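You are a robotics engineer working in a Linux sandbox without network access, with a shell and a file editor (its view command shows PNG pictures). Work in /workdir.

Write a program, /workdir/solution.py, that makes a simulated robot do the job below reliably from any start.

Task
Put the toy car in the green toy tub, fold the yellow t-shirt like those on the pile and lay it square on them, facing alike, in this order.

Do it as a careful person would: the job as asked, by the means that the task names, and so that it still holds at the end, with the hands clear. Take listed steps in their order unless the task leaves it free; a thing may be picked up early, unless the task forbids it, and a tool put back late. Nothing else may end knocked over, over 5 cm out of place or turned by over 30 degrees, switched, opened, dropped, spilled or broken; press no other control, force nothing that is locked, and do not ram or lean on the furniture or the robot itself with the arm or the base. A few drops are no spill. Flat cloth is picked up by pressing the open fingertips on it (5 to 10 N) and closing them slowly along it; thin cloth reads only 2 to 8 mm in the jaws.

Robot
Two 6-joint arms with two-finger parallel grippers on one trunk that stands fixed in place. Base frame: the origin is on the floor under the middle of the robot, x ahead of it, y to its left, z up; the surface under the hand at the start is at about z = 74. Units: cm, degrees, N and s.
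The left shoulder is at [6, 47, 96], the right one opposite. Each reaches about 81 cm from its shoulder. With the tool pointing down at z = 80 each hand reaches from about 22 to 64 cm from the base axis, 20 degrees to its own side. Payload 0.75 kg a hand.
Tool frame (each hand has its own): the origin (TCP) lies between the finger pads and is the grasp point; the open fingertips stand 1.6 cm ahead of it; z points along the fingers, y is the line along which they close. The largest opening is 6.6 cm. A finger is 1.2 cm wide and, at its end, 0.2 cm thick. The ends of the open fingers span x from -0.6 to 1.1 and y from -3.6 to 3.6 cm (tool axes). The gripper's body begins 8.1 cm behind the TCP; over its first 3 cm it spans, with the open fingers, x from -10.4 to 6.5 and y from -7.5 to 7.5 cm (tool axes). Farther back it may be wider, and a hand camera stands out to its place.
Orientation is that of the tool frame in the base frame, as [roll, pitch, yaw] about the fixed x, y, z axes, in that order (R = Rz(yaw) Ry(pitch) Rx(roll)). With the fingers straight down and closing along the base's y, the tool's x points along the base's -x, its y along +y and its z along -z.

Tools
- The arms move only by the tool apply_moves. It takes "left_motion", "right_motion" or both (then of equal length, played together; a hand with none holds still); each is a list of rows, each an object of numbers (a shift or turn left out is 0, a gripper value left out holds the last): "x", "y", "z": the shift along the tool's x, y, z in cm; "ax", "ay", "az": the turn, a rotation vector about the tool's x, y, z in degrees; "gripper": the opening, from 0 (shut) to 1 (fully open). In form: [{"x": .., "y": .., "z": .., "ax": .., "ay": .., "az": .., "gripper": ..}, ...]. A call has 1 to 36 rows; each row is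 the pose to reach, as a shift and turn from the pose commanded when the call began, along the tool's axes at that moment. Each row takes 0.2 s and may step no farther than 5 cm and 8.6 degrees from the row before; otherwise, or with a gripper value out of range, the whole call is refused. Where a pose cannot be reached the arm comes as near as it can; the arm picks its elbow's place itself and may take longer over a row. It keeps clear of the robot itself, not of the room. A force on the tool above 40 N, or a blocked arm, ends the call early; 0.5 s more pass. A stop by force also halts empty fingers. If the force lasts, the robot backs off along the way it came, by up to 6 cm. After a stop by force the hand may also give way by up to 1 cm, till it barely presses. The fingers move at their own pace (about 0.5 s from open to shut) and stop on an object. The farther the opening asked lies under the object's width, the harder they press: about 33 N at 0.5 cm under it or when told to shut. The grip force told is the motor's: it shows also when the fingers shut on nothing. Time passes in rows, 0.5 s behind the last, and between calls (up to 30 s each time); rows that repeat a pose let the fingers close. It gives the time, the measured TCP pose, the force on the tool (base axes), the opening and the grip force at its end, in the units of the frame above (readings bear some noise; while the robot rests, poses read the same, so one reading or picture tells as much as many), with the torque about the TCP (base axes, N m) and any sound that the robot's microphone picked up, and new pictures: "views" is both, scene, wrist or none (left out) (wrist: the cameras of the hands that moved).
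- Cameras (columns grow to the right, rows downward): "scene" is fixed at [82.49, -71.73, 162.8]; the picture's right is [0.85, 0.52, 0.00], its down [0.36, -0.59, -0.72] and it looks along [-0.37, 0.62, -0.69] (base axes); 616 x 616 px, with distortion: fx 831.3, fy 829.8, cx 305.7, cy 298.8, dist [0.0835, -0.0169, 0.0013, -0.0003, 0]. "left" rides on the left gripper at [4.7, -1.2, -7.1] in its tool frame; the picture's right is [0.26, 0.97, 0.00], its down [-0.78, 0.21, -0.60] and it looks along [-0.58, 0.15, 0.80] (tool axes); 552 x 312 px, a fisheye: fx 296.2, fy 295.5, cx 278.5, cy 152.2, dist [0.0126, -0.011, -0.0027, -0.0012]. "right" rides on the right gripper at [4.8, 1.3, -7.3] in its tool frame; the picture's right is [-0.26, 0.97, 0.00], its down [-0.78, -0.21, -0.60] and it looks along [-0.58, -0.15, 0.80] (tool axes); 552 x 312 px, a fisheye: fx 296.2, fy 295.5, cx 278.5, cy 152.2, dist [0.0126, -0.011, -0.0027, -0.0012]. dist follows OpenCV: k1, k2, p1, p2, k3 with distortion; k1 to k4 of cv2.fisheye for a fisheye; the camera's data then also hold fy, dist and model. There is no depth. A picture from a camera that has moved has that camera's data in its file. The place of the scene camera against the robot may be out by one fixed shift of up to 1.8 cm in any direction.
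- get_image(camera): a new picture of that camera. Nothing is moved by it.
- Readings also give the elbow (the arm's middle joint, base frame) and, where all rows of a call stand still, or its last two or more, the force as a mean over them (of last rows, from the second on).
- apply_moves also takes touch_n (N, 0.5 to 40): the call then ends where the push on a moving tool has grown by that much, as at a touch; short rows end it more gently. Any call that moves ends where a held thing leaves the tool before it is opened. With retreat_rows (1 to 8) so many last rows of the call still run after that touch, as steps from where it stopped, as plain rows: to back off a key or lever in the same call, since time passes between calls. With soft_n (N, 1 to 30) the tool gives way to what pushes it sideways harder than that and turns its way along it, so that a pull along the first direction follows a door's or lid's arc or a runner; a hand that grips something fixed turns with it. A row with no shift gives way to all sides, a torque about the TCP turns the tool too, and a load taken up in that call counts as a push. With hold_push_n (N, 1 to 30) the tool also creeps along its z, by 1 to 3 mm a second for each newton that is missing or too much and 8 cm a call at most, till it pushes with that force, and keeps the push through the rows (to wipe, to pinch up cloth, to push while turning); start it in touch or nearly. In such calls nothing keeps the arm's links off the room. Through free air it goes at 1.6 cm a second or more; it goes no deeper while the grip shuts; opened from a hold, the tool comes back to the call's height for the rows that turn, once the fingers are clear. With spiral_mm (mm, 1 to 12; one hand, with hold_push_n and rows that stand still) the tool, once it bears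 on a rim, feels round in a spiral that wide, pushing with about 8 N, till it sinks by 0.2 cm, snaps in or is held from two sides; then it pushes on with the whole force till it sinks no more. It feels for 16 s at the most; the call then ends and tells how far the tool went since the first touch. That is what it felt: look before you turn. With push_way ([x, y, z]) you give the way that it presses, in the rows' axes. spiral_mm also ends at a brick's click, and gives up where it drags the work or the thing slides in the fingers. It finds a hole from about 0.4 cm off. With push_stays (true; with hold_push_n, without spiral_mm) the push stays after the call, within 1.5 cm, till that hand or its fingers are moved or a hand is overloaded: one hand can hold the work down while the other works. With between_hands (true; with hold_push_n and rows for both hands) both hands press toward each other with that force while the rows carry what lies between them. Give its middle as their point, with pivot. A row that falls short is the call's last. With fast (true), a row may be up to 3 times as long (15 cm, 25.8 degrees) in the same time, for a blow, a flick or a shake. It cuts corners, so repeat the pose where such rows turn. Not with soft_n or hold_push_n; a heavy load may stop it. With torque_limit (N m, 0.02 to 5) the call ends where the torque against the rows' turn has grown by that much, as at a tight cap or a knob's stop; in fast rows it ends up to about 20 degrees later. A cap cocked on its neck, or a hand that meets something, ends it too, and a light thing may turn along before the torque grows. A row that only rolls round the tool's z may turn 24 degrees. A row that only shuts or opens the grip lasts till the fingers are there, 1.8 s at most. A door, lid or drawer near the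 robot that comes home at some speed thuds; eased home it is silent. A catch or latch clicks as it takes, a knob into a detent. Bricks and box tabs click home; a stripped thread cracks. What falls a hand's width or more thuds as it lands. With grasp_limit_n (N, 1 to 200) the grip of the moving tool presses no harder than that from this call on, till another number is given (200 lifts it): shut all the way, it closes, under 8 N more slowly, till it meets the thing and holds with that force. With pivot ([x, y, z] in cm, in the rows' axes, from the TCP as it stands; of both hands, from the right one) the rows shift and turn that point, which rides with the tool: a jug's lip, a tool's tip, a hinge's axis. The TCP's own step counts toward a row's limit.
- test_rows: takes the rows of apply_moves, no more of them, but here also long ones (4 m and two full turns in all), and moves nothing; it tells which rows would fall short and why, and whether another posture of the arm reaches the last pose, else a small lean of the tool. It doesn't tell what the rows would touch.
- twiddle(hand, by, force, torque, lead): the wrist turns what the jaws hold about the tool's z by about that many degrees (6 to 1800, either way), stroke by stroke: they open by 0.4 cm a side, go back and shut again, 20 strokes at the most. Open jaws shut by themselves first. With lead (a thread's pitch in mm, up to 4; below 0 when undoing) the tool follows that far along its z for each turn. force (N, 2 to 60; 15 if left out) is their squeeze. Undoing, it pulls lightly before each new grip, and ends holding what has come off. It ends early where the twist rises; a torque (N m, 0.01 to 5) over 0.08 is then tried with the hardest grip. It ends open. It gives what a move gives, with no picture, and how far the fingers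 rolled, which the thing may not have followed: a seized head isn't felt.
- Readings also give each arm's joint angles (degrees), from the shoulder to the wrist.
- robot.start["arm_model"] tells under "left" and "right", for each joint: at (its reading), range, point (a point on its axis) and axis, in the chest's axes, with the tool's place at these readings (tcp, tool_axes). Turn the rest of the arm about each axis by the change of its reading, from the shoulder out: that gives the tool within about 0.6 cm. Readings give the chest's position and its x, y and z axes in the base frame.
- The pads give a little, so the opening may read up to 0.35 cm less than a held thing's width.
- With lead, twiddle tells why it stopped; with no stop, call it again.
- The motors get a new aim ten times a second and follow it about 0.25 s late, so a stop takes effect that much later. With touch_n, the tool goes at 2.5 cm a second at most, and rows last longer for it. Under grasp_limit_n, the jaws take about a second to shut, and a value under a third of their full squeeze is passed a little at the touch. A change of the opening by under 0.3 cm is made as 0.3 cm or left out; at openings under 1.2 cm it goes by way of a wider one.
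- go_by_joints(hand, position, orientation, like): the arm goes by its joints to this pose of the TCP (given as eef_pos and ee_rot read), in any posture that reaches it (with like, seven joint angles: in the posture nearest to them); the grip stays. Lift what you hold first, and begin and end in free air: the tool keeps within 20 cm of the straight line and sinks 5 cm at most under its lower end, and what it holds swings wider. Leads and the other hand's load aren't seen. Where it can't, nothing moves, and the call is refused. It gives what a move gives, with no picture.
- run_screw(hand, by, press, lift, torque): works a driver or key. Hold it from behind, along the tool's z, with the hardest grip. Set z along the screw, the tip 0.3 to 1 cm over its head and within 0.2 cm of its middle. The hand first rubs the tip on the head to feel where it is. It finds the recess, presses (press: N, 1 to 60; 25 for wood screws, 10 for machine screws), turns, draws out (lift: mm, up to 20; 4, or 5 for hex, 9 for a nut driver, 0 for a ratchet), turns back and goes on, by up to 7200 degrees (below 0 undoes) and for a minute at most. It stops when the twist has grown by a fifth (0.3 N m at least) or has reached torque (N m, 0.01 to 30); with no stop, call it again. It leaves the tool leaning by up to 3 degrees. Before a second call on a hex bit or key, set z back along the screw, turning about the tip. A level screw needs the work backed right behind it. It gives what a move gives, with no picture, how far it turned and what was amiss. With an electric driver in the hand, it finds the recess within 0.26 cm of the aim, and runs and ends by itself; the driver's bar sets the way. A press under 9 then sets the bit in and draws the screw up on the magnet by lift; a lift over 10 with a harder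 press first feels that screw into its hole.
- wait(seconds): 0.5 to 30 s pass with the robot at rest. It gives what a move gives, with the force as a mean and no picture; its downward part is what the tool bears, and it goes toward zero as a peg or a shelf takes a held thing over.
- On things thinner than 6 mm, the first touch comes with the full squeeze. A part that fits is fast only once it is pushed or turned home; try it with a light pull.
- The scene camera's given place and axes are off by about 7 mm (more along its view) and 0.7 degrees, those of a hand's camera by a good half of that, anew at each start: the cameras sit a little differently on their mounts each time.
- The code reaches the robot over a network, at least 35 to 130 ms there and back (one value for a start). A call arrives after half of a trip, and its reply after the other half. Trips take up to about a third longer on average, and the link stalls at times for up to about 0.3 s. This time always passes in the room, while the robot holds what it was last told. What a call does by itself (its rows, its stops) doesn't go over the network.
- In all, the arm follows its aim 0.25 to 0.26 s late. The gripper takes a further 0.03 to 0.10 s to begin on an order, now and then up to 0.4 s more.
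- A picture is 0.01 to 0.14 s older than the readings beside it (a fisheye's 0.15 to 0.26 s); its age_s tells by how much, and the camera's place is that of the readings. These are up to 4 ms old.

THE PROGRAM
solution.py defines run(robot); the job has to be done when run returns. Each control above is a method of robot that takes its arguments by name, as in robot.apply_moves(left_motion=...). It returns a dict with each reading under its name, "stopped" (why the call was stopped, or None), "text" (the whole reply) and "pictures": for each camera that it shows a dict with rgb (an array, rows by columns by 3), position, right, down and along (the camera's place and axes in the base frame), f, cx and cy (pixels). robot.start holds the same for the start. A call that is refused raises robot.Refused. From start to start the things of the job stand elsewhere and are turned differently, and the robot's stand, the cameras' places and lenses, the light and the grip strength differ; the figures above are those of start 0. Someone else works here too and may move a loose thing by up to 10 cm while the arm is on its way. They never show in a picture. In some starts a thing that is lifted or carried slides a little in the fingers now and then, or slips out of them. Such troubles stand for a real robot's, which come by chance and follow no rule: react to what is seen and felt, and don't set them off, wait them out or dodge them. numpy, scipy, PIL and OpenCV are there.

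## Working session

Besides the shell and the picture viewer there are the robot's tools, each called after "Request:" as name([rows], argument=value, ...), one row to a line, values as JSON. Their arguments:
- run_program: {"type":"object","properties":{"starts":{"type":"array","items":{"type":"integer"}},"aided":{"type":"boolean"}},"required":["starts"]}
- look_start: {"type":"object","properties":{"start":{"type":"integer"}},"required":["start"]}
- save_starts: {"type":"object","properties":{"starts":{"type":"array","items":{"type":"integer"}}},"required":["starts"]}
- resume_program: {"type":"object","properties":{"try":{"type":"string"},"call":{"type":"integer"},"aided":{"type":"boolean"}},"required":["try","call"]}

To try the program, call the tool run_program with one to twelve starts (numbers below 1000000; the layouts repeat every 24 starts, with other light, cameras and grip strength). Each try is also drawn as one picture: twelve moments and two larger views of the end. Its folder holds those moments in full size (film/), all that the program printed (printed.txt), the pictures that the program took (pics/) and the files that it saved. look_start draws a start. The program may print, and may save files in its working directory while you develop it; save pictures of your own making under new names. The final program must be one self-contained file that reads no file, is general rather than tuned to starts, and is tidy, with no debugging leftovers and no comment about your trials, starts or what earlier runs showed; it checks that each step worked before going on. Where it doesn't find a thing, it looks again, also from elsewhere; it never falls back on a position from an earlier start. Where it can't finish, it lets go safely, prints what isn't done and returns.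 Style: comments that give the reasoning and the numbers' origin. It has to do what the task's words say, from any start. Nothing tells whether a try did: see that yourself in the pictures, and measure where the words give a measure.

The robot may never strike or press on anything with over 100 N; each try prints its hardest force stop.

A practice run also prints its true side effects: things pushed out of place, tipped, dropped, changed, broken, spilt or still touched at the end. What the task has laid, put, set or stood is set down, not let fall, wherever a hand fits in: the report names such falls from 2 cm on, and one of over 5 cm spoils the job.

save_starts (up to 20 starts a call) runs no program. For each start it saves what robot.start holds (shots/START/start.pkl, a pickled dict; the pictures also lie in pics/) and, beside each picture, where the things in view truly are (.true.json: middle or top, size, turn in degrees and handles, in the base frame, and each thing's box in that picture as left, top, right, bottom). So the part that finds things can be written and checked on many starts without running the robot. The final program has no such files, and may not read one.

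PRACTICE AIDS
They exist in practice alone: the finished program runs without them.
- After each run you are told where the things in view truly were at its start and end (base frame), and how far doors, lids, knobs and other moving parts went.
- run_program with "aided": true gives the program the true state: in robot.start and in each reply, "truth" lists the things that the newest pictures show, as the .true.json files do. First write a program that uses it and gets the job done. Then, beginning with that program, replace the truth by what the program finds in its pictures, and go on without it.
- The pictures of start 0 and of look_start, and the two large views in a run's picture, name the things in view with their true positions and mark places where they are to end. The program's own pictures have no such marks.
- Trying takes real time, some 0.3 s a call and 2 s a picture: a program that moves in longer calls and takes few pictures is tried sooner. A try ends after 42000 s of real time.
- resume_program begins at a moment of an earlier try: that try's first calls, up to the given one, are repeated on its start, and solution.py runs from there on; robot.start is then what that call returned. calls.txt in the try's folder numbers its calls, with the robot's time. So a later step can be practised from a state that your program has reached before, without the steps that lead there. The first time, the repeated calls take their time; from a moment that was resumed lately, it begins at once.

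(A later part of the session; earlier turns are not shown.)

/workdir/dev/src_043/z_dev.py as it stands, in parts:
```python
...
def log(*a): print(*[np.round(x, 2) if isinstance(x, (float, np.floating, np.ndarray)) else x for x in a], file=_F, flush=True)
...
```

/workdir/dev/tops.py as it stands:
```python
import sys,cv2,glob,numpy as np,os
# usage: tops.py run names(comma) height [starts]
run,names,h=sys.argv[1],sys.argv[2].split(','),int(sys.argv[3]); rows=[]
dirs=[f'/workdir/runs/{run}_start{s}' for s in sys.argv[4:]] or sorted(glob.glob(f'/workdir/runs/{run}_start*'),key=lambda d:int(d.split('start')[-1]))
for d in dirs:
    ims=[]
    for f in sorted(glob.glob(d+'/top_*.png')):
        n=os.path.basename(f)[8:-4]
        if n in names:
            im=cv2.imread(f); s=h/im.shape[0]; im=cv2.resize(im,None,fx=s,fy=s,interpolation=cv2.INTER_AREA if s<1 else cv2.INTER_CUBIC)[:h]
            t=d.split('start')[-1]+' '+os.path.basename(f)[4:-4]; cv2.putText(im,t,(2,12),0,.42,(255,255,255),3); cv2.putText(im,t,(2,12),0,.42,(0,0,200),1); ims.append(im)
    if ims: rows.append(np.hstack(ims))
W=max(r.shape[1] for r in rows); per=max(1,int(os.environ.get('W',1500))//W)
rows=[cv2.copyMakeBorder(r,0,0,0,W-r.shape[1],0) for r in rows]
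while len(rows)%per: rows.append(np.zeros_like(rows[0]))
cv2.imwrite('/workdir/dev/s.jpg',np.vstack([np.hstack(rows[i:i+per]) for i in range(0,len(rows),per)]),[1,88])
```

Request:
run_program(starts=[24,25,26,29,31,35,36,37,38,40,45,47], aided=true)

```text
start 24: the program ran to its end; ended at 270 s after 141 calls; force stops 0; side effects: none; picture: runs/043_start24/film.png
truly, at the start (base frame, cm): toy car middle [36.4, 4.7, 76.2], turned 9.0 degrees; toy tub top [56.8, 14.3, 74.4], turned -116.0 degrees; yellow t-shirt middle [53.1, -23.9, 74.2], its own corners (two of the hem, then the upper outer ends) [[32.2, -43.3, 74.2], [28.1, -10.2, 74.2], [61.4, 2.5, 74.3], [67.6, -47.6, 74.3]], the middle of its top edge [73.2, -21.5, 74.2], 100% lying open; green toy tub middle [56.8, 14.3, 76.2], turned -116.0 degrees
truly, at the end (base frame, cm): toy car middle [56.6, 14.7, 76.6], turned 75.0 degrees; toy tub top [56.8, 14.3, 74.4], turned -116.0 degrees; yellow t-shirt middle [45.3, -66.9, 79.7], its own corners (two of the hem, then the upper outer ends) [[53.8, -68.3, 78.9], [51.8, -71.9, 78.7], [50.0, -63.1, 79.9], [50.8, -70.0, 80.2]], the middle of its top edge [56.0, -67.7, 78.3], 27% lying open; folded blue t-shirt middle [47.7, -67.8, 77.1], turned -101.0 degrees; folded red t-shirt middle [48.8, -66.6, 75.0], turned -111.0 degrees; green toy tub middle [56.8, 14.3, 76.2], turned -116.0 degrees

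start 25: the program ran to its end; ended at 317 s after 166 calls; force stops 0; side effects: none; picture: runs/043_start25/film.png
truly, at the start (base frame, cm): toy car middle [44.7, 14.8, 76.2], turned -85.0 degrees; toy tub top [65.0, 18.7, 74.4], turned -72.0 degrees; yellow t-shirt middle [57.1, -18.2, 74.2], its own corners (two of the hem, then the upper outer ends) [[36.2, -37.6, 74.2], [32.1, -4.5, 74.2], [65.4, 8.2, 74.3], [71.6, -41.8, 74.3]], the middle of its top edge [77.2, -15.7, 74.2], 100% lying open; green toy tub middle [65.0, 18.7, 76.2], turned -72.0 degrees
truly, at the end (base frame, cm): toy car middle [64.2, 18.3, 76.6], turned -70.0 degrees; toy tub top [65.0, 18.7, 74.4], turned -72.0 degrees; yellow t-shirt middle [51.1, -60.7, 79.5], its own corners (two of the hem, then the upper outer ends) [[60.9, -58.5, 78.7], [60.1, -63.6, 79.2], [53.3, -54.8, 79.1], [56.9, -62.4, 79.6]], the middle of its top edge [62.1, -57.9, 78.4], 27% lying open; folded blue t-shirt middle [52.1, -59.9, 77.1], turned -82.0 degrees; folded red t-shirt middle [53.2, -58.8, 75.0], turned -84.0 degrees

start 26: the program ran to its end; ended at 314 s after 156 calls; force stops 0; side effects: none; picture: runs/043_start26/film.png
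truly, at the start (base frame, cm): toy car middle [34.1, 5.4, 76.2], turned 75.0 degrees; toy tub top [47.3, 14.6, 74.4], turned -100.0 degrees; yellow t-shirt middle [49.2, -24.7, 74.2], its own corners (two of the hem, then the upper outer ends) [[28.9, -44.7, 74.2], [23.8, -11.8, 74.2], [56.7, 2.0, 74.3], [64.5, -47.9, 74.3]], the middle of its top edge [69.2, -21.6, 74.2], 100% lying open; green toy tub middle [47.3, 14.6, 76.2], turned -100.0 degrees
truly, at the end (base frame, cm): toy car middle [47.3, 14.2, 76.6], turned 80.0 degrees; toy tub top [47.3, 14.6, 74.4], turned -100.0 degrees; yellow t-shirt middle [36.0, -67.8, 79.7], its own corners (two of the hem, then the upper outer ends) [[44.6, -67.7, 78.6], [42.5, -71.3, 78.3], [40.4, -63.0, 79.5], [41.5, -70.8, 80.7]], the middle of its top edge [45.9, -68.2, 78.4], 25% lying open; green toy tub middle [47.3, 14.6, 76.2], turned -100.0 degrees; folded blue t-shirt middle [37.1, -68.3, 77.1], turned -95.0 degrees; folded red t-shirt middle [38.0, -68.0, 75.0], turned -99.0 degrees

start 29: the program ran to its end; ended at 290 s after 152 calls; force stops 0; side effects: none; picture: runs/043_start29/film.png
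truly, at the start (base frame, cm): toy car middle [46.3, 12.7, 76.2], turned -65.0 degrees; toy tub top [64.2, 23.8, 74.4], turned -94.0 degrees; yellow t-shirt middle [58.1, -18.9, 74.2], its own corners (two of the hem, then the upper outer ends) [[37.2, -38.3, 74.2], [33.1, -5.2, 74.2], [66.4, 7.6, 74.3], [72.6, -42.5, 74.3]], the middle of its top edge [78.2, -16.4, 74.2], 100% lying open; green toy tub middle [64.2, 23.8, 76.2], turned -94.0 degrees
truly, at the end (base frame, cm): toy car middle [63.8, 23.7, 76.6], turned -81.0 degrees; toy tub top [63.9, 23.8, 74.4], turned -92.0 degrees; yellow t-shirt middle [49.9, -64.4, 79.5], its own corners (two of the hem, then the upper outer ends) [[58.9, -63.0, 79.1], [54.2, -67.0, 79.6], [54.4, -61.2, 79.6], [55.4, -64.8, 79.8]], the middle of its top edge [60.5, -60.9, 78.3], 29% lying open; folded blue t-shirt middle [50.6, -63.3, 77.1], turned -72.0 degrees; folded red t-shirt middle [51.5, -62.2, 75.0], turned -75.0 degrees; green toy tub middle [63.9, 23.8, 76.2], turned -92.0 degrees

start 31: the program ran to its end; ended at 329 s after 178 calls; force stops 0; side effects: none; picture: runs/043_start31/film.png
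truly, at the start (base frame, cm): toy car middle [36.6, 20.1, 76.2], turned 141.0 degrees; toy tub top [49.7, 20.3, 74.4], turned -97.0 degrees; yellow t-shirt middle [58.1, -18.9, 74.2], its own corners (two of the hem, then the upper outer ends) [[37.2, -38.3, 74.2], [33.1, -5.2, 74.2], [66.4, 7.5, 74.3], [72.6, -42.6, 74.3]], the middle of its top edge [78.2, -16.5, 74.2], 100% lying open; green toy tub middle [49.7, 20.3, 76.2], turned -97.0 degrees
truly, at the end (base frame, cm): toy car middle [49.7, 19.8, 76.6], turned -97.0 degrees; toy tub top [49.7, 20.3, 74.4], turned -97.0 degrees; yellow t-shirt middle [56.9, -56.8, 79.6], its own corners (two of the hem, then the upper outer ends) [[65.2, -53.7, 78.6], [65.6, -57.9, 78.5], [60.3, -52.8, 79.3], [62.6, -56.9, 79.9]], the middle of its top edge [67.7, -53.8, 78.3], 27% lying open; green toy tub middle [49.7, 20.3, 76.2], turned -97.0 degrees; folded blue t-shirt middle [58.6, -57.4, 77.1], turned -81.0 degrees; folded red t-shirt middle [59.5, -55.6, 75.0], turned -87.0 degrees

start 35: the program ran to its end; ended at 346 s after 192 calls; force stops 0; side effects: none; picture: runs/043_start35/film.png
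truly, at the start (base frame, cm): toy car middle [41.1, -6.3, 76.2], turned 83.0 degrees; toy tub top [55.3, 9.3, 74.4], turned -56.0 degrees; yellow t-shirt middle [47.3, -30.1, 74.2], its own corners (two of the hem, then the upper outer ends) [[26.1, -49.2, 74.2], [22.5, -16.0, 74.2], [56.1, -3.8, 74.3], [61.4, -54.0, 74.3]], the middle of its top edge [67.5, -28.0, 74.2], 100% lying open; green toy tub middle [55.3, 9.3, 76.2], turned -56.0 degrees
truly, at the end (base frame, cm): toy car middle [55.0, 9.3, 76.6], turned 132.0 degrees; toy tub top [55.3, 9.4, 74.4], turned -56.0 degrees; yellow t-shirt middle [49.5, -73.8, 79.4], its own corners (two of the hem, then the upper outer ends) [[58.2, -70.6, 79.1], [57.7, -75.3, 78.9], [52.2, -67.8, 79.0], [55.3, -75.6, 80.1]], the middle of its top edge [59.0, -68.0, 77.5], 28% lying open; green toy tub middle [55.3, 9.4, 76.2], turned -56.0 degrees

start 36: the program ran to its end; ended at 313 s after 169 calls; force stops 0; side effects: none; picture: runs/043_start36/film.png
truly, at the start (base frame, cm): toy car middle [36.8, 17.9, 76.2], turned -102.0 degrees; toy tub top [49.9, 28.8, 74.4], turned -71.0 degrees; yellow t-shirt middle [48.1, -13.9, 74.2], its own corners (two of the hem, then the upper outer ends) [[27.2, -33.3, 74.2], [23.1, -0.2, 74.2], [56.4, 12.5, 74.3], [62.6, -37.6, 74.3]], the middle of its top edge [68.2, -11.5, 74.2], 100% lying open; green toy tub middle [49.9, 28.8, 76.2], turned -71.0 degrees
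truly, at the end (base frame, cm): toy car middle [50.3, 28.4, 76.6], turned -70.0 degrees; toy tub top [49.9, 28.8, 74.4], turned -71.0 degrees; yellow t-shirt middle [37.3, -52.0, 79.6], its own corners (two of the hem, then the upper outer ends) [[45.5, -52.0, 78.9], [44.5, -55.4, 78.7], [42.2, -47.6, 79.8], [43.5, -53.6, 80.2]], the middle of its top edge [48.3, -53.9, 78.3], 27% lying open; folded blue t-shirt middle [39.7, -53.1, 77.1], turned -100.0 degrees; folded red t-shirt middle [40.9, -51.3, 75.0], turned -113.0 degrees; green toy tub middle [49.9, 28.8, 76.2], turned -71.0 degrees

start 37: the program ran to its end; ended at 317 s after 171 calls; force stops 0; side effects: none; picture: runs/043_start37/film.png
truly, at the start (base frame, cm): toy car middle [36.4, 13.4, 76.2], turned 7.0 degrees; toy tub top [49.7, 11.8, 74.4], turned -99.0 degrees; yellow t-shirt middle [48.1, -23.9, 74.2], its own corners (two of the hem, then the upper outer ends) [[27.2, -43.3, 74.2], [23.1, -10.2, 74.2], [56.4, 2.5, 74.3], [62.6, -47.6, 74.3]], the middle of its top edge [68.2, -21.5, 74.2], 100% lying open; green toy tub middle [49.7, 11.8, 76.2], turned -99.0 degrees
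truly, at the end (base frame, cm): toy car middle [49.6, 11.7, 76.6], turned 81.0 degrees; toy tub top [49.7, 11.8, 74.4], turned -99.0 degrees; yellow t-shirt middle [40.7, -64.7, 79.6], its own corners (two of the hem, then the upper outer ends) [[49.2, -65.0, 78.7], [47.9, -68.2, 78.3], [44.8, -59.8, 79.5], [46.2, -66.4, 80.5]], the middle of its top edge [51.6, -61.4, 78.3], 28% lying open; folded blue t-shirt middle [41.8, -63.9, 77.1], turned -75.0 degrees; folded red t-shirt middle [42.8, -62.7, 75.0], turned -78.0 degrees; green toy tub middle [49.7, 11.8, 76.2], turned -99.0 degrees

start 38: the program ran to its end; ended at 327 s after 161 calls; force stops 0; side effects: none; picture: runs/043_start38/film.png
truly, at the start (base frame, cm): toy car middle [33.0, 9.9, 76.2], turned 150.0 degrees; toy tub top [46.3, 10.5, 74.4], turned -102.0 degrees; yellow t-shirt middle [58.0, -24.0, 74.2], its own corners (two of the hem, then the upper outer ends) [[36.9, -43.2, 74.2], [33.1, -10.2, 74.2], [66.5, 2.4, 74.3], [72.3, -47.8, 74.3]], the middle of its top edge [78.2, -21.7, 74.2], 100% lying open; green toy tub middle [46.3, 10.5, 76.2], turned -102.0 degrees; folded blue t-shirt middle [50.6, -61.8, 77.1], turned -78.0 degrees; folded red t-shirt middle [51.7, -60.6, 75.0], turned -80.0 degrees
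truly, at the end (base frame, cm): toy car middle [46.0, 10.6, 76.6], turned 77.0 degrees; toy tub top [46.3, 10.5, 74.4], turned -102.0 degrees; yellow t-shirt middle [50.0, -61.4, 79.9], its own corners (two of the hem, then the upper outer ends) [[46.4, -62.7, 79.8], [55.8, -63.0, 78.3], [53.2, -56.3, 79.7], [57.2, -61.8, 80.0]], the middle of its top edge [57.4, -57.9, 78.5], 25% lying open; folded blue t-shirt middle [50.7, -61.8, 77.1], turned -78.0 degrees; green toy tub middle [46.3, 10.5, 76.2], turned -102.0 degrees; folded red t-shirt middle [51.7, -60.6, 75.0], turned -80.0 degrees

start 40: the program ran to its end; ended at 314 s after 160 calls; force stops 0; side effects: none; picture: runs/043_start40/film.png
truly, at the start (base frame, cm): toy car middle [36.5, 7.2, 76.2], turned 20.0 degrees; toy tub top [56.4, 10.5, 74.4], turned -89.0 degrees; yellow t-shirt middle [48.1, -28.9, 74.2], its own corners (two of the hem, then the upper outer ends) [[27.2, -48.3, 74.2], [23.1, -15.2, 74.2], [56.4, -2.5, 74.3], [62.6, -52.6, 74.3]], the middle of its top edge [68.2, -26.5, 74.2], 100% lying open; green toy tub middle [56.4, 10.5, 76.2], turned -89.0 degrees; folded blue t-shirt middle [41.4, -64.3, 77.1], turned -95.0 degrees; folded red t-shirt middle [42.4, -64.5, 75.0], turned -98.0 degrees
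truly, at the end (base frame, cm): toy car middle [56.2, 10.4, 76.6], turned 91.0 degrees; toy tub top [56.4, 10.5, 74.4], turned -89.0 degrees; yellow t-shirt middle [40.9, -64.3, 79.5], its own corners (two of the hem, then the upper outer ends) [[49.8, -65.6, 79.1], [49.0, -67.9, 79.1], [44.2, -59.3, 79.1], [45.4, -68.9, 79.9]], the middle of its top edge [52.3, -63.2, 78.3], 28% lying open; folded blue t-shirt middle [41.4, -64.3, 77.1], turned -95.0 degrees; folded red t-shirt middle [42.4, -64.5, 75.0], turned -98.0 degrees; green toy tub middle [56.4, 10.5, 76.2], turned -89.0 degrees

start 45: the program ran to its end; ended at 304 s after 156 calls; force stops 0; side effects: none; picture: runs/043_start45/film.png
truly, at the start (base frame, cm): toy car middle [33.4, 9.0, 76.2], turned 15.0 degrees; toy tub top [48.8, 27.5, 74.4], turned -120.0 degrees; yellow t-shirt middle [48.1, -13.9, 74.2], its own corners (two of the hem, then the upper outer ends) [[27.2, -33.3, 74.2], [23.1, -0.2, 74.2], [56.4, 12.5, 74.3], [62.6, -37.5, 74.3]], the middle of its top edge [68.2, -11.4, 74.2], 100% lying open; green toy tub middle [48.8, 27.5, 76.2], turned -120.0 degrees
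truly, at the end (base frame, cm): toy car middle [49.1, 27.7, 76.6], turned 59.0 degrees; toy tub top [48.8, 27.5, 74.4], turned -120.0 degrees; yellow t-shirt middle [41.8, -54.8, 79.6], its own corners (two of the hem, then the upper outer ends) [[50.1, -53.4, 78.6], [51.3, -54.9, 78.5], [43.2, -48.7, 79.7], [47.5, -54.2, 80.3]], the middle of its top edge [51.9, -50.7, 78.3], 28% lying open; folded blue t-shirt middle [42.4, -54.9, 77.1], turned -71.0 degrees; green toy tub middle [48.8, 27.5, 76.2], turned -120.0 degrees; folded red t-shirt middle [43.3, -53.9, 75.0], turned -74.0 degrees

start 47: the program ran to its end; ended at 332 s after 181 calls; force stops 0; side effects: none; picture: runs/043_start47/film.png
truly, at the start (base frame, cm): toy car middle [34.0, 2.9, 76.2], turned 119.0 degrees; toy tub top [49.0, 14.5, 74.4], turned -65.0 degrees; yellow t-shirt middle [47.6, -24.0, 74.2], its own corners (two of the hem, then the upper outer ends) [[27.6, -44.3, 74.2], [22.0, -11.5, 74.2], [54.6, 2.8, 74.3], [63.2, -46.9, 74.3]], the middle of its top edge [67.6, -20.5, 74.2], 100% lying open; green toy tub middle [49.0, 14.5, 76.2], turned -65.0 degrees; folded blue t-shirt middle [42.2, -67.8, 77.1], turned -111.0 degrees; folded red t-shirt middle [43.1, -67.5, 75.0], turned -113.0 degrees
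truly, at the end (base frame, cm): toy car middle [49.6, 13.8, 76.6], turned -64.0 degrees; toy tub top [49.0, 14.5, 74.4], turned -65.0 degrees; yellow t-shirt middle [41.1, -67.8, 79.8], its own corners (two of the hem, then the upper outer ends) [[47.6, -70.7, 78.8], [47.1, -70.1, 78.3], [46.7, -65.5, 79.2], [44.0, -73.2, 81.3]], the middle of its top edge [51.1, -71.2, 78.5], 24% lying open; green toy tub middle [49.0, 14.5, 76.2], turned -65.0 degrees; folded blue t-shirt middle [42.2, -67.9, 77.1], turned -110.0 degrees; folded red t-shirt middle [43.1, -67.5, 75.0], turned -113.0 degrees
```

```bash
cd /workdir; python3 - <<'EOF'
import glob,re,ast
for d in sorted(glob.glob('/workdir/runs/043_start*'),key=lambda d:int(d.split('start')[-1])):
    L=open(d+'/log.txt').read().split('\n'); g=lambda k:[l[len(k):].strip() for l in L if l.startswith(k)]
    P=ast.literal_eval(g('PARAMS')[0])
    print(d.split('start')[-1],' '.join('%s=%g'%(k,round(P[k],1)) for k in 'ha hl hd hb hh ga gd still'.split()),'| p',' '.join(l.split()[-2] for l in g('PINCH')),'| slid',*g('SLID'),'| low',len(g('LOW')),re.sub(r'\s+',' ',' '.join(g('ROLLS')).split('offset')[-1]),'pk',[re.search(r'size (\S+) (\S+)',l).groups() for l in g('PACKET')][0],'REACH'*any('REACH' in l for l in L),*g('NOT DONE'))
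    tz=None
    for l in L:
        m=re.search(r"TRUTH yellow.*'top_z': ([\d.]+)",l)
        if m: tz=m[1]
        if l.startswith('RESULT'): print('     ',re.sub(r'\s+',' ',l[7:]).replace('corners ','').replace(', ',','),'top',tz)
        if l.startswith('STROKE') and '[' not in l: print('      ->',l)
EOF
W=1500 python3 dev/tops.py 043 end 187
```

```text
24 ha=2.3 hl=0 hd=6.7 hb=0 hh=10.2 ga=11.3 gd=1.5 still=0.9 | p 0.32 0.34 0.32 0.34 0.49 0.52 | slid -1.49 | low 3  7.15 pk ('23.44', '18.57') 
      [-0.62 -1.08] 9.0 size 22.57 19.84 [[-0.8,3.6],[2.3,-2.1],[1.1,0.1],[-2.0,1.5]] LR 9.77 9.25 top 82.2
25 ha=2.5 hl=0 hd=6.5 hb=0 hh=10.5 ga=11.8 gd=1.5 still=0.9 | p 0.31 0.31 0.31 0.31 0.48 0.54 | slid -0.98 | low 2  6.86 pk ('22.49', '17.7') 
      [ 0.15 -0.93] -1.5 size 21.76 19.07 [[-0.0,1.2],[-0.5,-0.1],[-0.2,1.8],[0.3,-0.7]] LR 8.04 10.38 top 82.1
      -> STROKE 1.0 3.49 -0.3 5.65
      [ 0.26 -0.78] -1.0 size 21.84 19.39 [[-0.2,1.3],[-0.5,0.1],[0.0,1.7],[0.4,-0.3]] LR 8.75 10.31 top 82.1
      -> STROKE 1.0 2.82 -0.3 5.55
      [ 0.28 -0.67] -1.5 size 21.86 19.47 [[-0.1,1.1],[-0.6,0.4],[-0.0,1.7],[0.5,-0.2]] LR 8.88 10.24 top 82.2
26 ha=2.2 hl=0 hd=6.3 hb=0 hh=9.4 ga=11.6 gd=1.5 still=0.6 | p 0.31 0.32 0.29 0.32 0.65 0.56 | slid -0.24 | low 1  6.3 pk ('23.16', '17.37') 
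      [ 0.08 -0.55] 1.0 size 21.77 18.65 [[-0.4,1.1],[-0.0,-0.4],[0.1,0.7],[-0.2,-0.0]] LR 8.79 9.47 top 82.6
29 ha=2.1 hl=0.6 hd=5.9 hb=0 hh=9.8 ga=12.6 gd=1.5 still=0.6 | p 0.31 0.34 0.31 0.34 0.5 0.62 | slid -2.51 | low 1  7.06 pk ('23.38', '18.89') 
      [ 0.23 -1.01] -3.0 size 21.85 20.14 [[0.2,1.5],[-0.8,0.6],[-0.4,2.6],[0.7,-0.5]] LR 8.63 10.08 top 82.5
      -> STROKE 1.0 2.73 -0.3 5.66
      [ 0.3 -0.83] -2.5 size 22.31 20.52 [[0.3,1.6],[-0.6,0.9],[-0.0,2.6],[0.9,-0.1]] LR 9.18 10.0 top 82.0
31 ha=2.1 hl=0.6 hd=6.7 hb=0 hh=10.5 ga=12.7 gd=1.5 still=0.9 | p 0.34 0.35 0.32 0.36 0.62 0.74 | slid -1.34 | low 2  7.11 pk ('23.0', '18.11') 
      [-0.25 -1.38] 4.0 size 22.09 18.95 [[-0.4,2.6],[0.9,-1.7],[0.4,1.1],[-0.9,-0.2]] LR 8.29 10.41 top 82.8
      -> STROKE 1.0 3.31 -0.3 5.83
      [-0.06 -0.85] 7.0 size 21.84 19.9 [[-1.3,3.1],[1.1,-1.3],[1.0,0.4],[-1.4,1.4]] LR 9.6 9.9 top 82.3
35 ha=2.5 hl=0 hd=6.5 hb=-0.6 hh=9.8 ga=12.2 gd=1.9 still=0.9 | p 0.33 0.35 0.3 0.35 0.5 0.42 0.47 0.57 | slid -0.31 | low 3  5.26 pk ('24.04', '17.67') 
      [ 1. -1.15] -5.5 size 20.95 18.87 [[-0.7,0.5],[-2.5,0.2],[-0.5,2.5],[1.3,-1.8]] LR 7.82 10.32 top 82.3
      -> STROKE 1.0 3.63 -0.3 5.62
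      [ 1.44 -0.43] -1.0 size 20.45 19.59 [[-2.0,1.0],[-2.4,0.5],[0.5,1.4],[0.8,0.2]] LR 9.14 9.97 top 83.4
36 ha=2.2 hl=0.6 hd=6 hb=0 hh=10.6 ga=12.4 gd=1.9 still=0.6 | p 0.29 0.34 0.32 0.33 0.51 0.63 | slid -1.18 | low 4  6.17 pk ('23.12', '18.35') REACH
      [-0.5 -0.43] 13.0 size 22.64 18.54 [[-1.5,3.0],[2.6,-2.9],[1.6,-2.1],[-2.6,2.1]] LR 9.97 8.55 top 82.1
      -> STROKE -1.0 2.71 -0.05 5.66
      [-0.83 -1.26] 10.0 size 22.35 19.09 [[-0.8,3.6],[2.5,-2.8],[0.8,-0.3],[-2.5,1.1]] LR 9.35 9.86 top 81.9
37 ha=2.2 hl=0 hd=6.6 hb=0 hh=10 ga=11.9 gd=1.5 still=0.6 | p 0.31 0.35 0.31 0.35 0.55 0.47 0.62 | slid -1.67 | low 2  5.75 pk ('23.16', '18.02') 
      [ 0.02 -1.17] -9.5 size 21.95 21.34 [[1.6,0.9],[-2.0,2.2],[-1.9,4.5],[1.6,-1.5]] LR 8.31 10.25 top 82.9
      -> STROKE 1.0 3.15 -0.28 5.63
      [ 0.01 -0.72] -9.5 size 21.96 21.85 [[1.6,0.7],[-2.0,2.9],[-2.0,4.3],[1.6,-0.8]] LR 9.29 9.83 top 82.5
38 ha=2.5 hl=0.6 hd=6.6 hb=0 hh=10.3 ga=12.4 gd=1.9 still=0.9 | p 0.35 0.32 0.32 0.32 0.45 0.59 | slid -0.33 | low 1  6.71 pk ('23.57', '18.77') 
      [0.89 0.52] -4.0 size 21.71 19.1 [[-0.4,-0.8],[-1.7,1.8],[0.1,0.8],[1.4,0.3]] LR 9.7 9.02 top 82.7
40 ha=2.5 hl=0.6 hd=6.5 hb=0 hh=9.7 ga=12.6 gd=1.5 still=0.9 | p 0.33 0.35 0.3 0.38 0.65 0.62 | slid -1.66 | low 1  6.54 pk ('23.11', '16.78') 
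      [ 0.87 -0.98] 0.0 size 22.03 18.97 [[-0.9,1.5],[-0.9,-0.5],[0.9,1.5],[0.9,-0.5]] LR 8.35 10.31 top 81.9
      -> STROKE 1.0 3.17 -0.29 5.58
      [ 0.94 -0.17] 0.0 size 22.01 20.33 [[-0.9,1.3],[-0.9,1.0],[0.9,1.3],[0.9,1.0]] LR 9.89 10.25 top 82.0
45 ha=2.3 hl=0 hd=7 hb=0 hh=10.7 ga=12.7 gd=1.5 still=0.6 | p 0.34 0.36 0.34 0.36 0.7 0.67 | slid -2.09 | low 1  6.73 pk ('22.67', '18.57') 
      [0.67 0.3 ] -2.0 size 21.75 19.65 [[-0.5,0.1],[-1.1,1.5],[0.2,0.9],[0.9,0.7]] LR 9.94 9.16 top 82.1
47 ha=2.5 hl=0.6 hd=6.2 hb=-0.6 hh=9.5 ga=11.4 gd=1.5 still=0.9 | p 0.3 0.34 0.29 0.32 0.61 0.36 0.67 | slid -1.81 | low 4  5.99 pk ('22.71', '17.87') 
      [ 0.44 -1.24] 1.5 size 21.94 17.77 [[-0.7,1.4],[-0.2,-1.6],[0.6,0.8],[0.2,-1.1]] LR 7.66 9.22 top 83.2
      -> STROKE 1.0 2.83 -0.3 5.95
      [ 0.51 -0. ] 2.5 size 22.06 18.53 [[-0.9,0.7],[-0.1,-0.2],[0.9,-0.2],[0.1,0.7]] LR 9.41 8.77 top 82.9
```

View /workdir/dev/s.jpg

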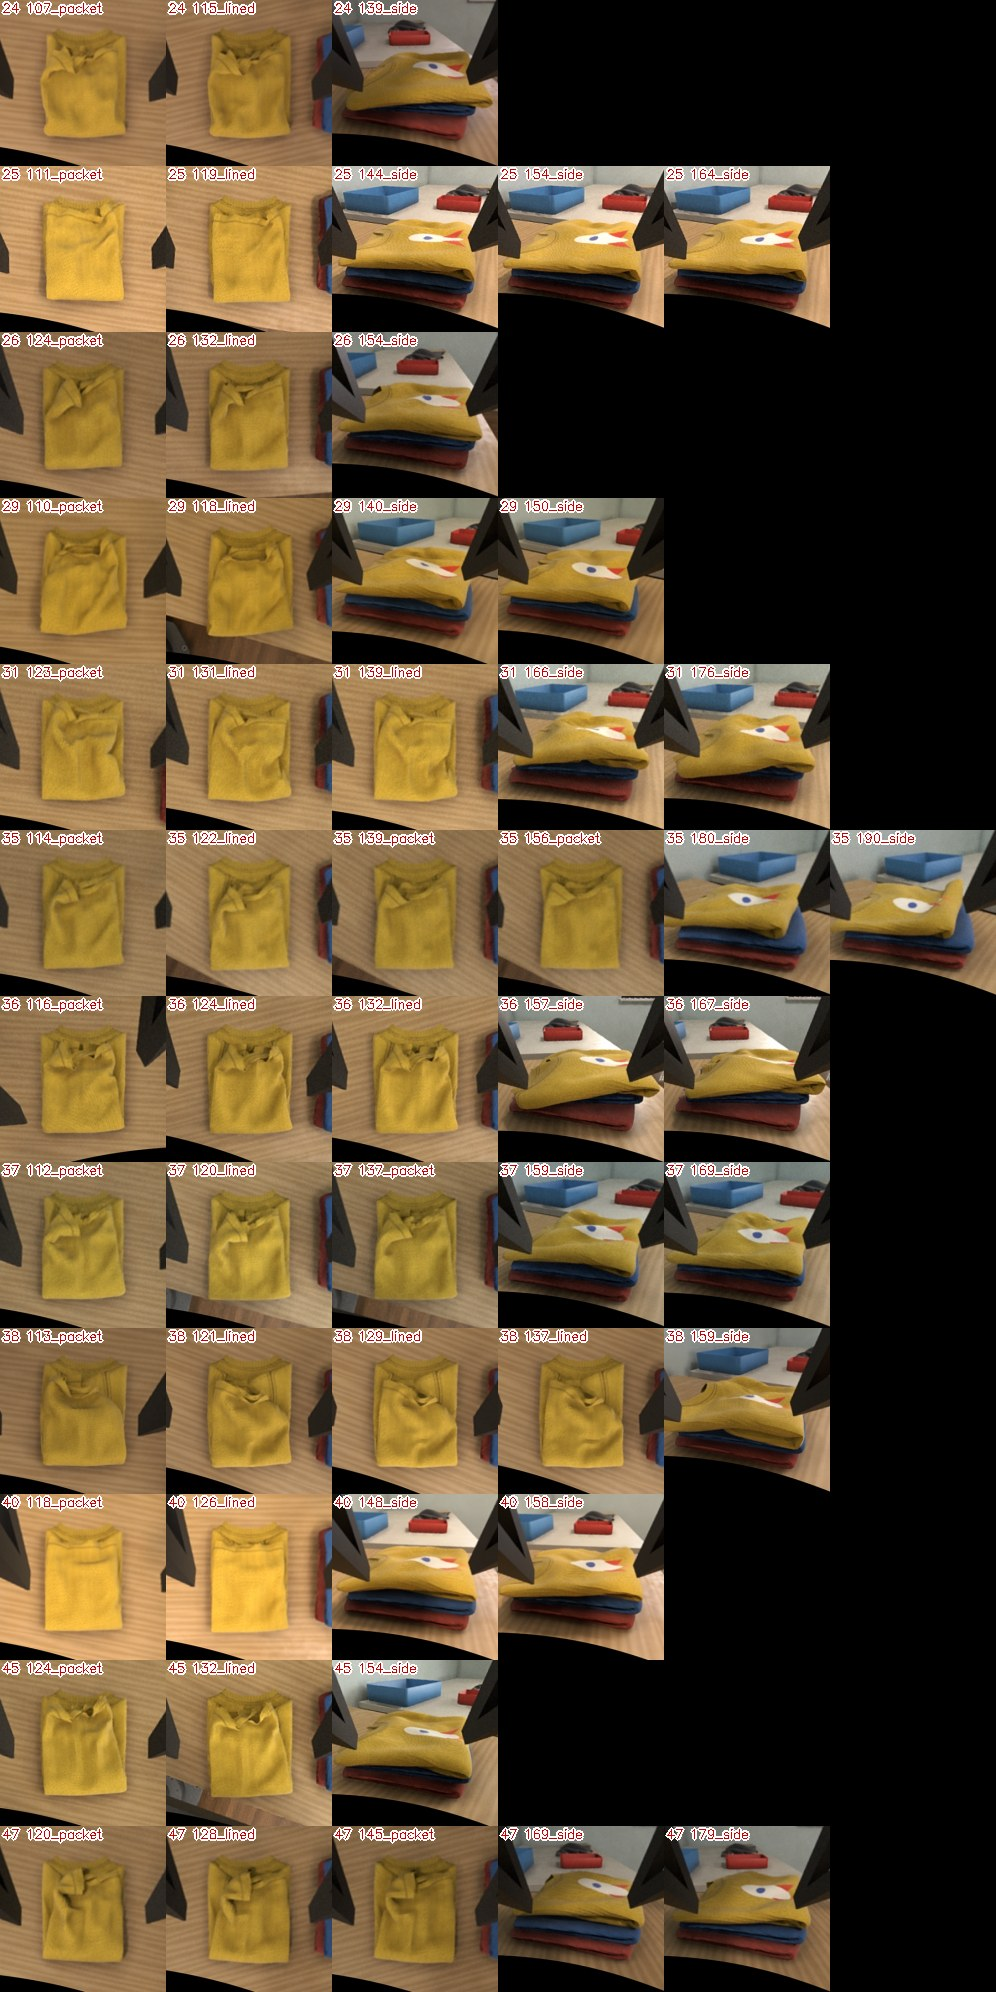

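```bash
cd /workdir; W=1500 python3 dev/tops.py 043 packet,lined,side 166; for s in 24 36 31; do grep -E "^PILE|TRUTH folded blue|^PACKET|^LINE|^DRAG|page_turn|^LOW|ROLLS|END off|REACH" runs/043_start$s/log.txt | sed -E "s/'size.*'yaw/yaw/" | cut -c1-140 | head -24; echo; done
```

```text
PILE [ 47.06 -66.39] -18.33 1.0 [-0.19 -0.7 ]
  TRUTH folded blue t-shirt {'centre': [47.9, -66.8, 77.1], yaw': -109.0, 'tilt': 0}
DRAG needed -1.11 room 15.7
PILE [ 47.04 -66.45] -18.32 1.0 [-0.18 -0.63]
  TRUTH folded blue t-shirt {'centre': [47.9, -66.8, 77.1], yaw': -109.0, 'tilt': 0}
PACKET [ 57.71 -23.67] 2.78 size 23.44 18.57
LINE [-3.83 19.96] 21.1
PACKET [ 54.71 -44.32] -16.82 size 23.8 17.97
LINE [-0.37 -0.58] 1.5
LOW [-0.54  0.09]
LOW [-0.58 -0.18]
LOW [-0.4  -0.65]
ROLLS [-38, 10, 55, 55, 55, 55, 55] offset 7.15
131 lead<page_turn r 252.9 [ 45.9 -73.9  84. ] err [-0.1  1.  -0.3] F [-7.1, 10.3, 2.1] op 0.49 29.2  
132 lead<page_turn r 254.2 [ 45.7 -74.5  82.1] err [-0.4  0.6 -1.2] F [8.5, -11.5, -5.0] op 0.49 29.2  
END off [-0.47 -6.66] 6.25 0.49
133 page_turn<put_on_pile r 255.6 [ 46.1 -73.6  83.4] err [-0.6  0.5 -1.4] F [8.1, -11.5, -6.1] op 3.98 0.1  
134 page_turn<put_on_pile r 257.8 [ 44.7 -77.3  89.4] err [-0.2  0.8 -2. ] F [0.0, -0.3, -5.2] op 3.98 0.0  
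PACKET [ 46.11 -67.28] -9.32 size 22.57 19.84
  TRUTH folded blue t-shirt {'centre': [47.7, -67.8, 77.1], yaw': -101.0, 'tilt': 0}

PILE [ 39.8  -51.32] -20.51 1.0 [-0.2  -0.75]
  TRUTH folded blue t-shirt {'centre': [40.0, -51.6, 77.1], yaw': -111.0, 'tilt': 0}
DRAG needed 2.16 room 8.88
PILE [ 39.84 -51.32] -20.47 1.0 [-0.18 -0.72]
  TRUTH folded blue t-shirt {'centre': [40.0, -51.6, 77.1], yaw': -111.0, 'tilt': 0}
PACKET [ 57.18 -15.07] 0.13 size 23.12 18.35
LINE [ 3.21 16.03] 20.6
PACKET [ 48.31 -29.01] -16.97 size 23.47 18.34
LINE [-0.4  -0.13] 3.5
PACKET [ 48.55 -29.08] -18.97 size 23.41 18.35
LINE [-0.13 -0.11] 1.5
135 set_on<scoop r 255.1 [ 51.7 -21.   77.5] err [ 0.3  0.3 -0.2] F [3.2, 5.2, 5.0] op 6.49 0.1  REACH
LOW [-1.24 -0.34]
LOW [-1.34 -0.57]
LOW [-1.35 -0.66]
LOW [-1.38 -0.82]
ROLLS [-30, 10, 55, 55, 55, 55, 55] offset 6.17
149 lead<page_turn r 277.0 [ 38.5 -56.   82.8] err [-0.5  0.9 -0.8] F [-3.3, 4.9, 2.9] op 0.62 15.3  
150 lead<page_turn r 278.6 [ 38.  -57.4  80.5] err [-0.3  0.2 -0.6] F [0.3, -0.8, 3.7] op 0.62 15.9  
END off [ 0.88 -6.05] 6.83 0.62
151 page_turn<put_on_pile r 280.0 [ 38.3 -56.5  81.8] err [-0.5  0.4 -1.4] F [4.7, -5.1, -7.0] op 4.01 0.1  
152 page_turn<put_on_pile r 282.0 [ 37.  -60.3  87.8] err [-0.4  0.7 -1.5] F [0.6, 0.7, -5.3] op 4.01 0.1  
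PACKET [ 39.22 -51.55] -7.47 size 22.64 18.54
  TRUTH folded blue t-shirt {'centre': [39.7, -53.1, 77.1], yaw': -100.0, 'tilt': 0}

PILE [ 57.09 -56.18] 4.64 1.0 [0.67 0.2 ]
  TRUTH folded blue t-shirt {'centre': [58.2, -56.0, 77.1], yaw': -86.0, 'tilt': 0}
DRAG needed 9.58 room 13.47
DRAG needed -0.62 room 3.68
PILE [ 57.15 -56.21] 4.65 1.0 [0.68 0.19]
  TRUTH folded blue t-shirt {'centre': [58.2, -56.0, 77.1], yaw': -86.0, 'tilt': 0}
PACKET [ 62.72 -29.91] 2.94 size 23.0 18.11
LINE [7.39 1.76] -1.72
PACKET [ 54.72 -32.43] 5.65 size 23.46 18.0
LINE [-1.02 -0.11] 1.0
PACKET [ 55.3  -32.45] 4.65 size 23.45 18.03
LINE [-0.44 -0.17] -0.0
LOW [-0.44  0.08]
LOW [-0.2  -0.85]
ROLLS [-37, 10, 55, 55, 37, 13, 20] offset 7.11
158 lead<page_turn r 293.3 [ 60.1 -62.9  84.7] err [-0.3  1.  -1.5] F [15.4, -6.7, -4.4] op 0.7 8.4  
159 lead<page_turn r 294.8 [ 60.2 -63.4  82.9] err [-0.3  0.5 -0.1] F [-17.3, 8.6, 0.5] op 0.7 8.8  
END off [ 1.24 -6.5 ] 8.05 0.7
160 page_turn<put_on_pile r 296.2 [ 60.  -61.8  83.3] err [-0.3  0.4 -1.5] F [16.7, -7.7, -3.2] op 4.0 0.1  
161 page_turn<put_on_pile r 298.1 [ 58.4 -65.1  89.3] err [-0.2  0.7 -1.9] F [-0.2, 0.8, -6.3] op 4.0 0.1  
PACKET [ 57.01 -57.6 ] 8.65 size 22.09 18.95
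  TRUTH folded blue t-shirt {'centre': [58.6, -57.4, 77.1], yaw': -81.0, 'tilt': 0}
PACKET [ 57.16 -57.06] 11.65 size 21.84 19.9
  TRUTH folded blue t-shirt {'centre': [58.6, -57.4, 77.1], yaw': -81.0, 'tilt': 0}
```

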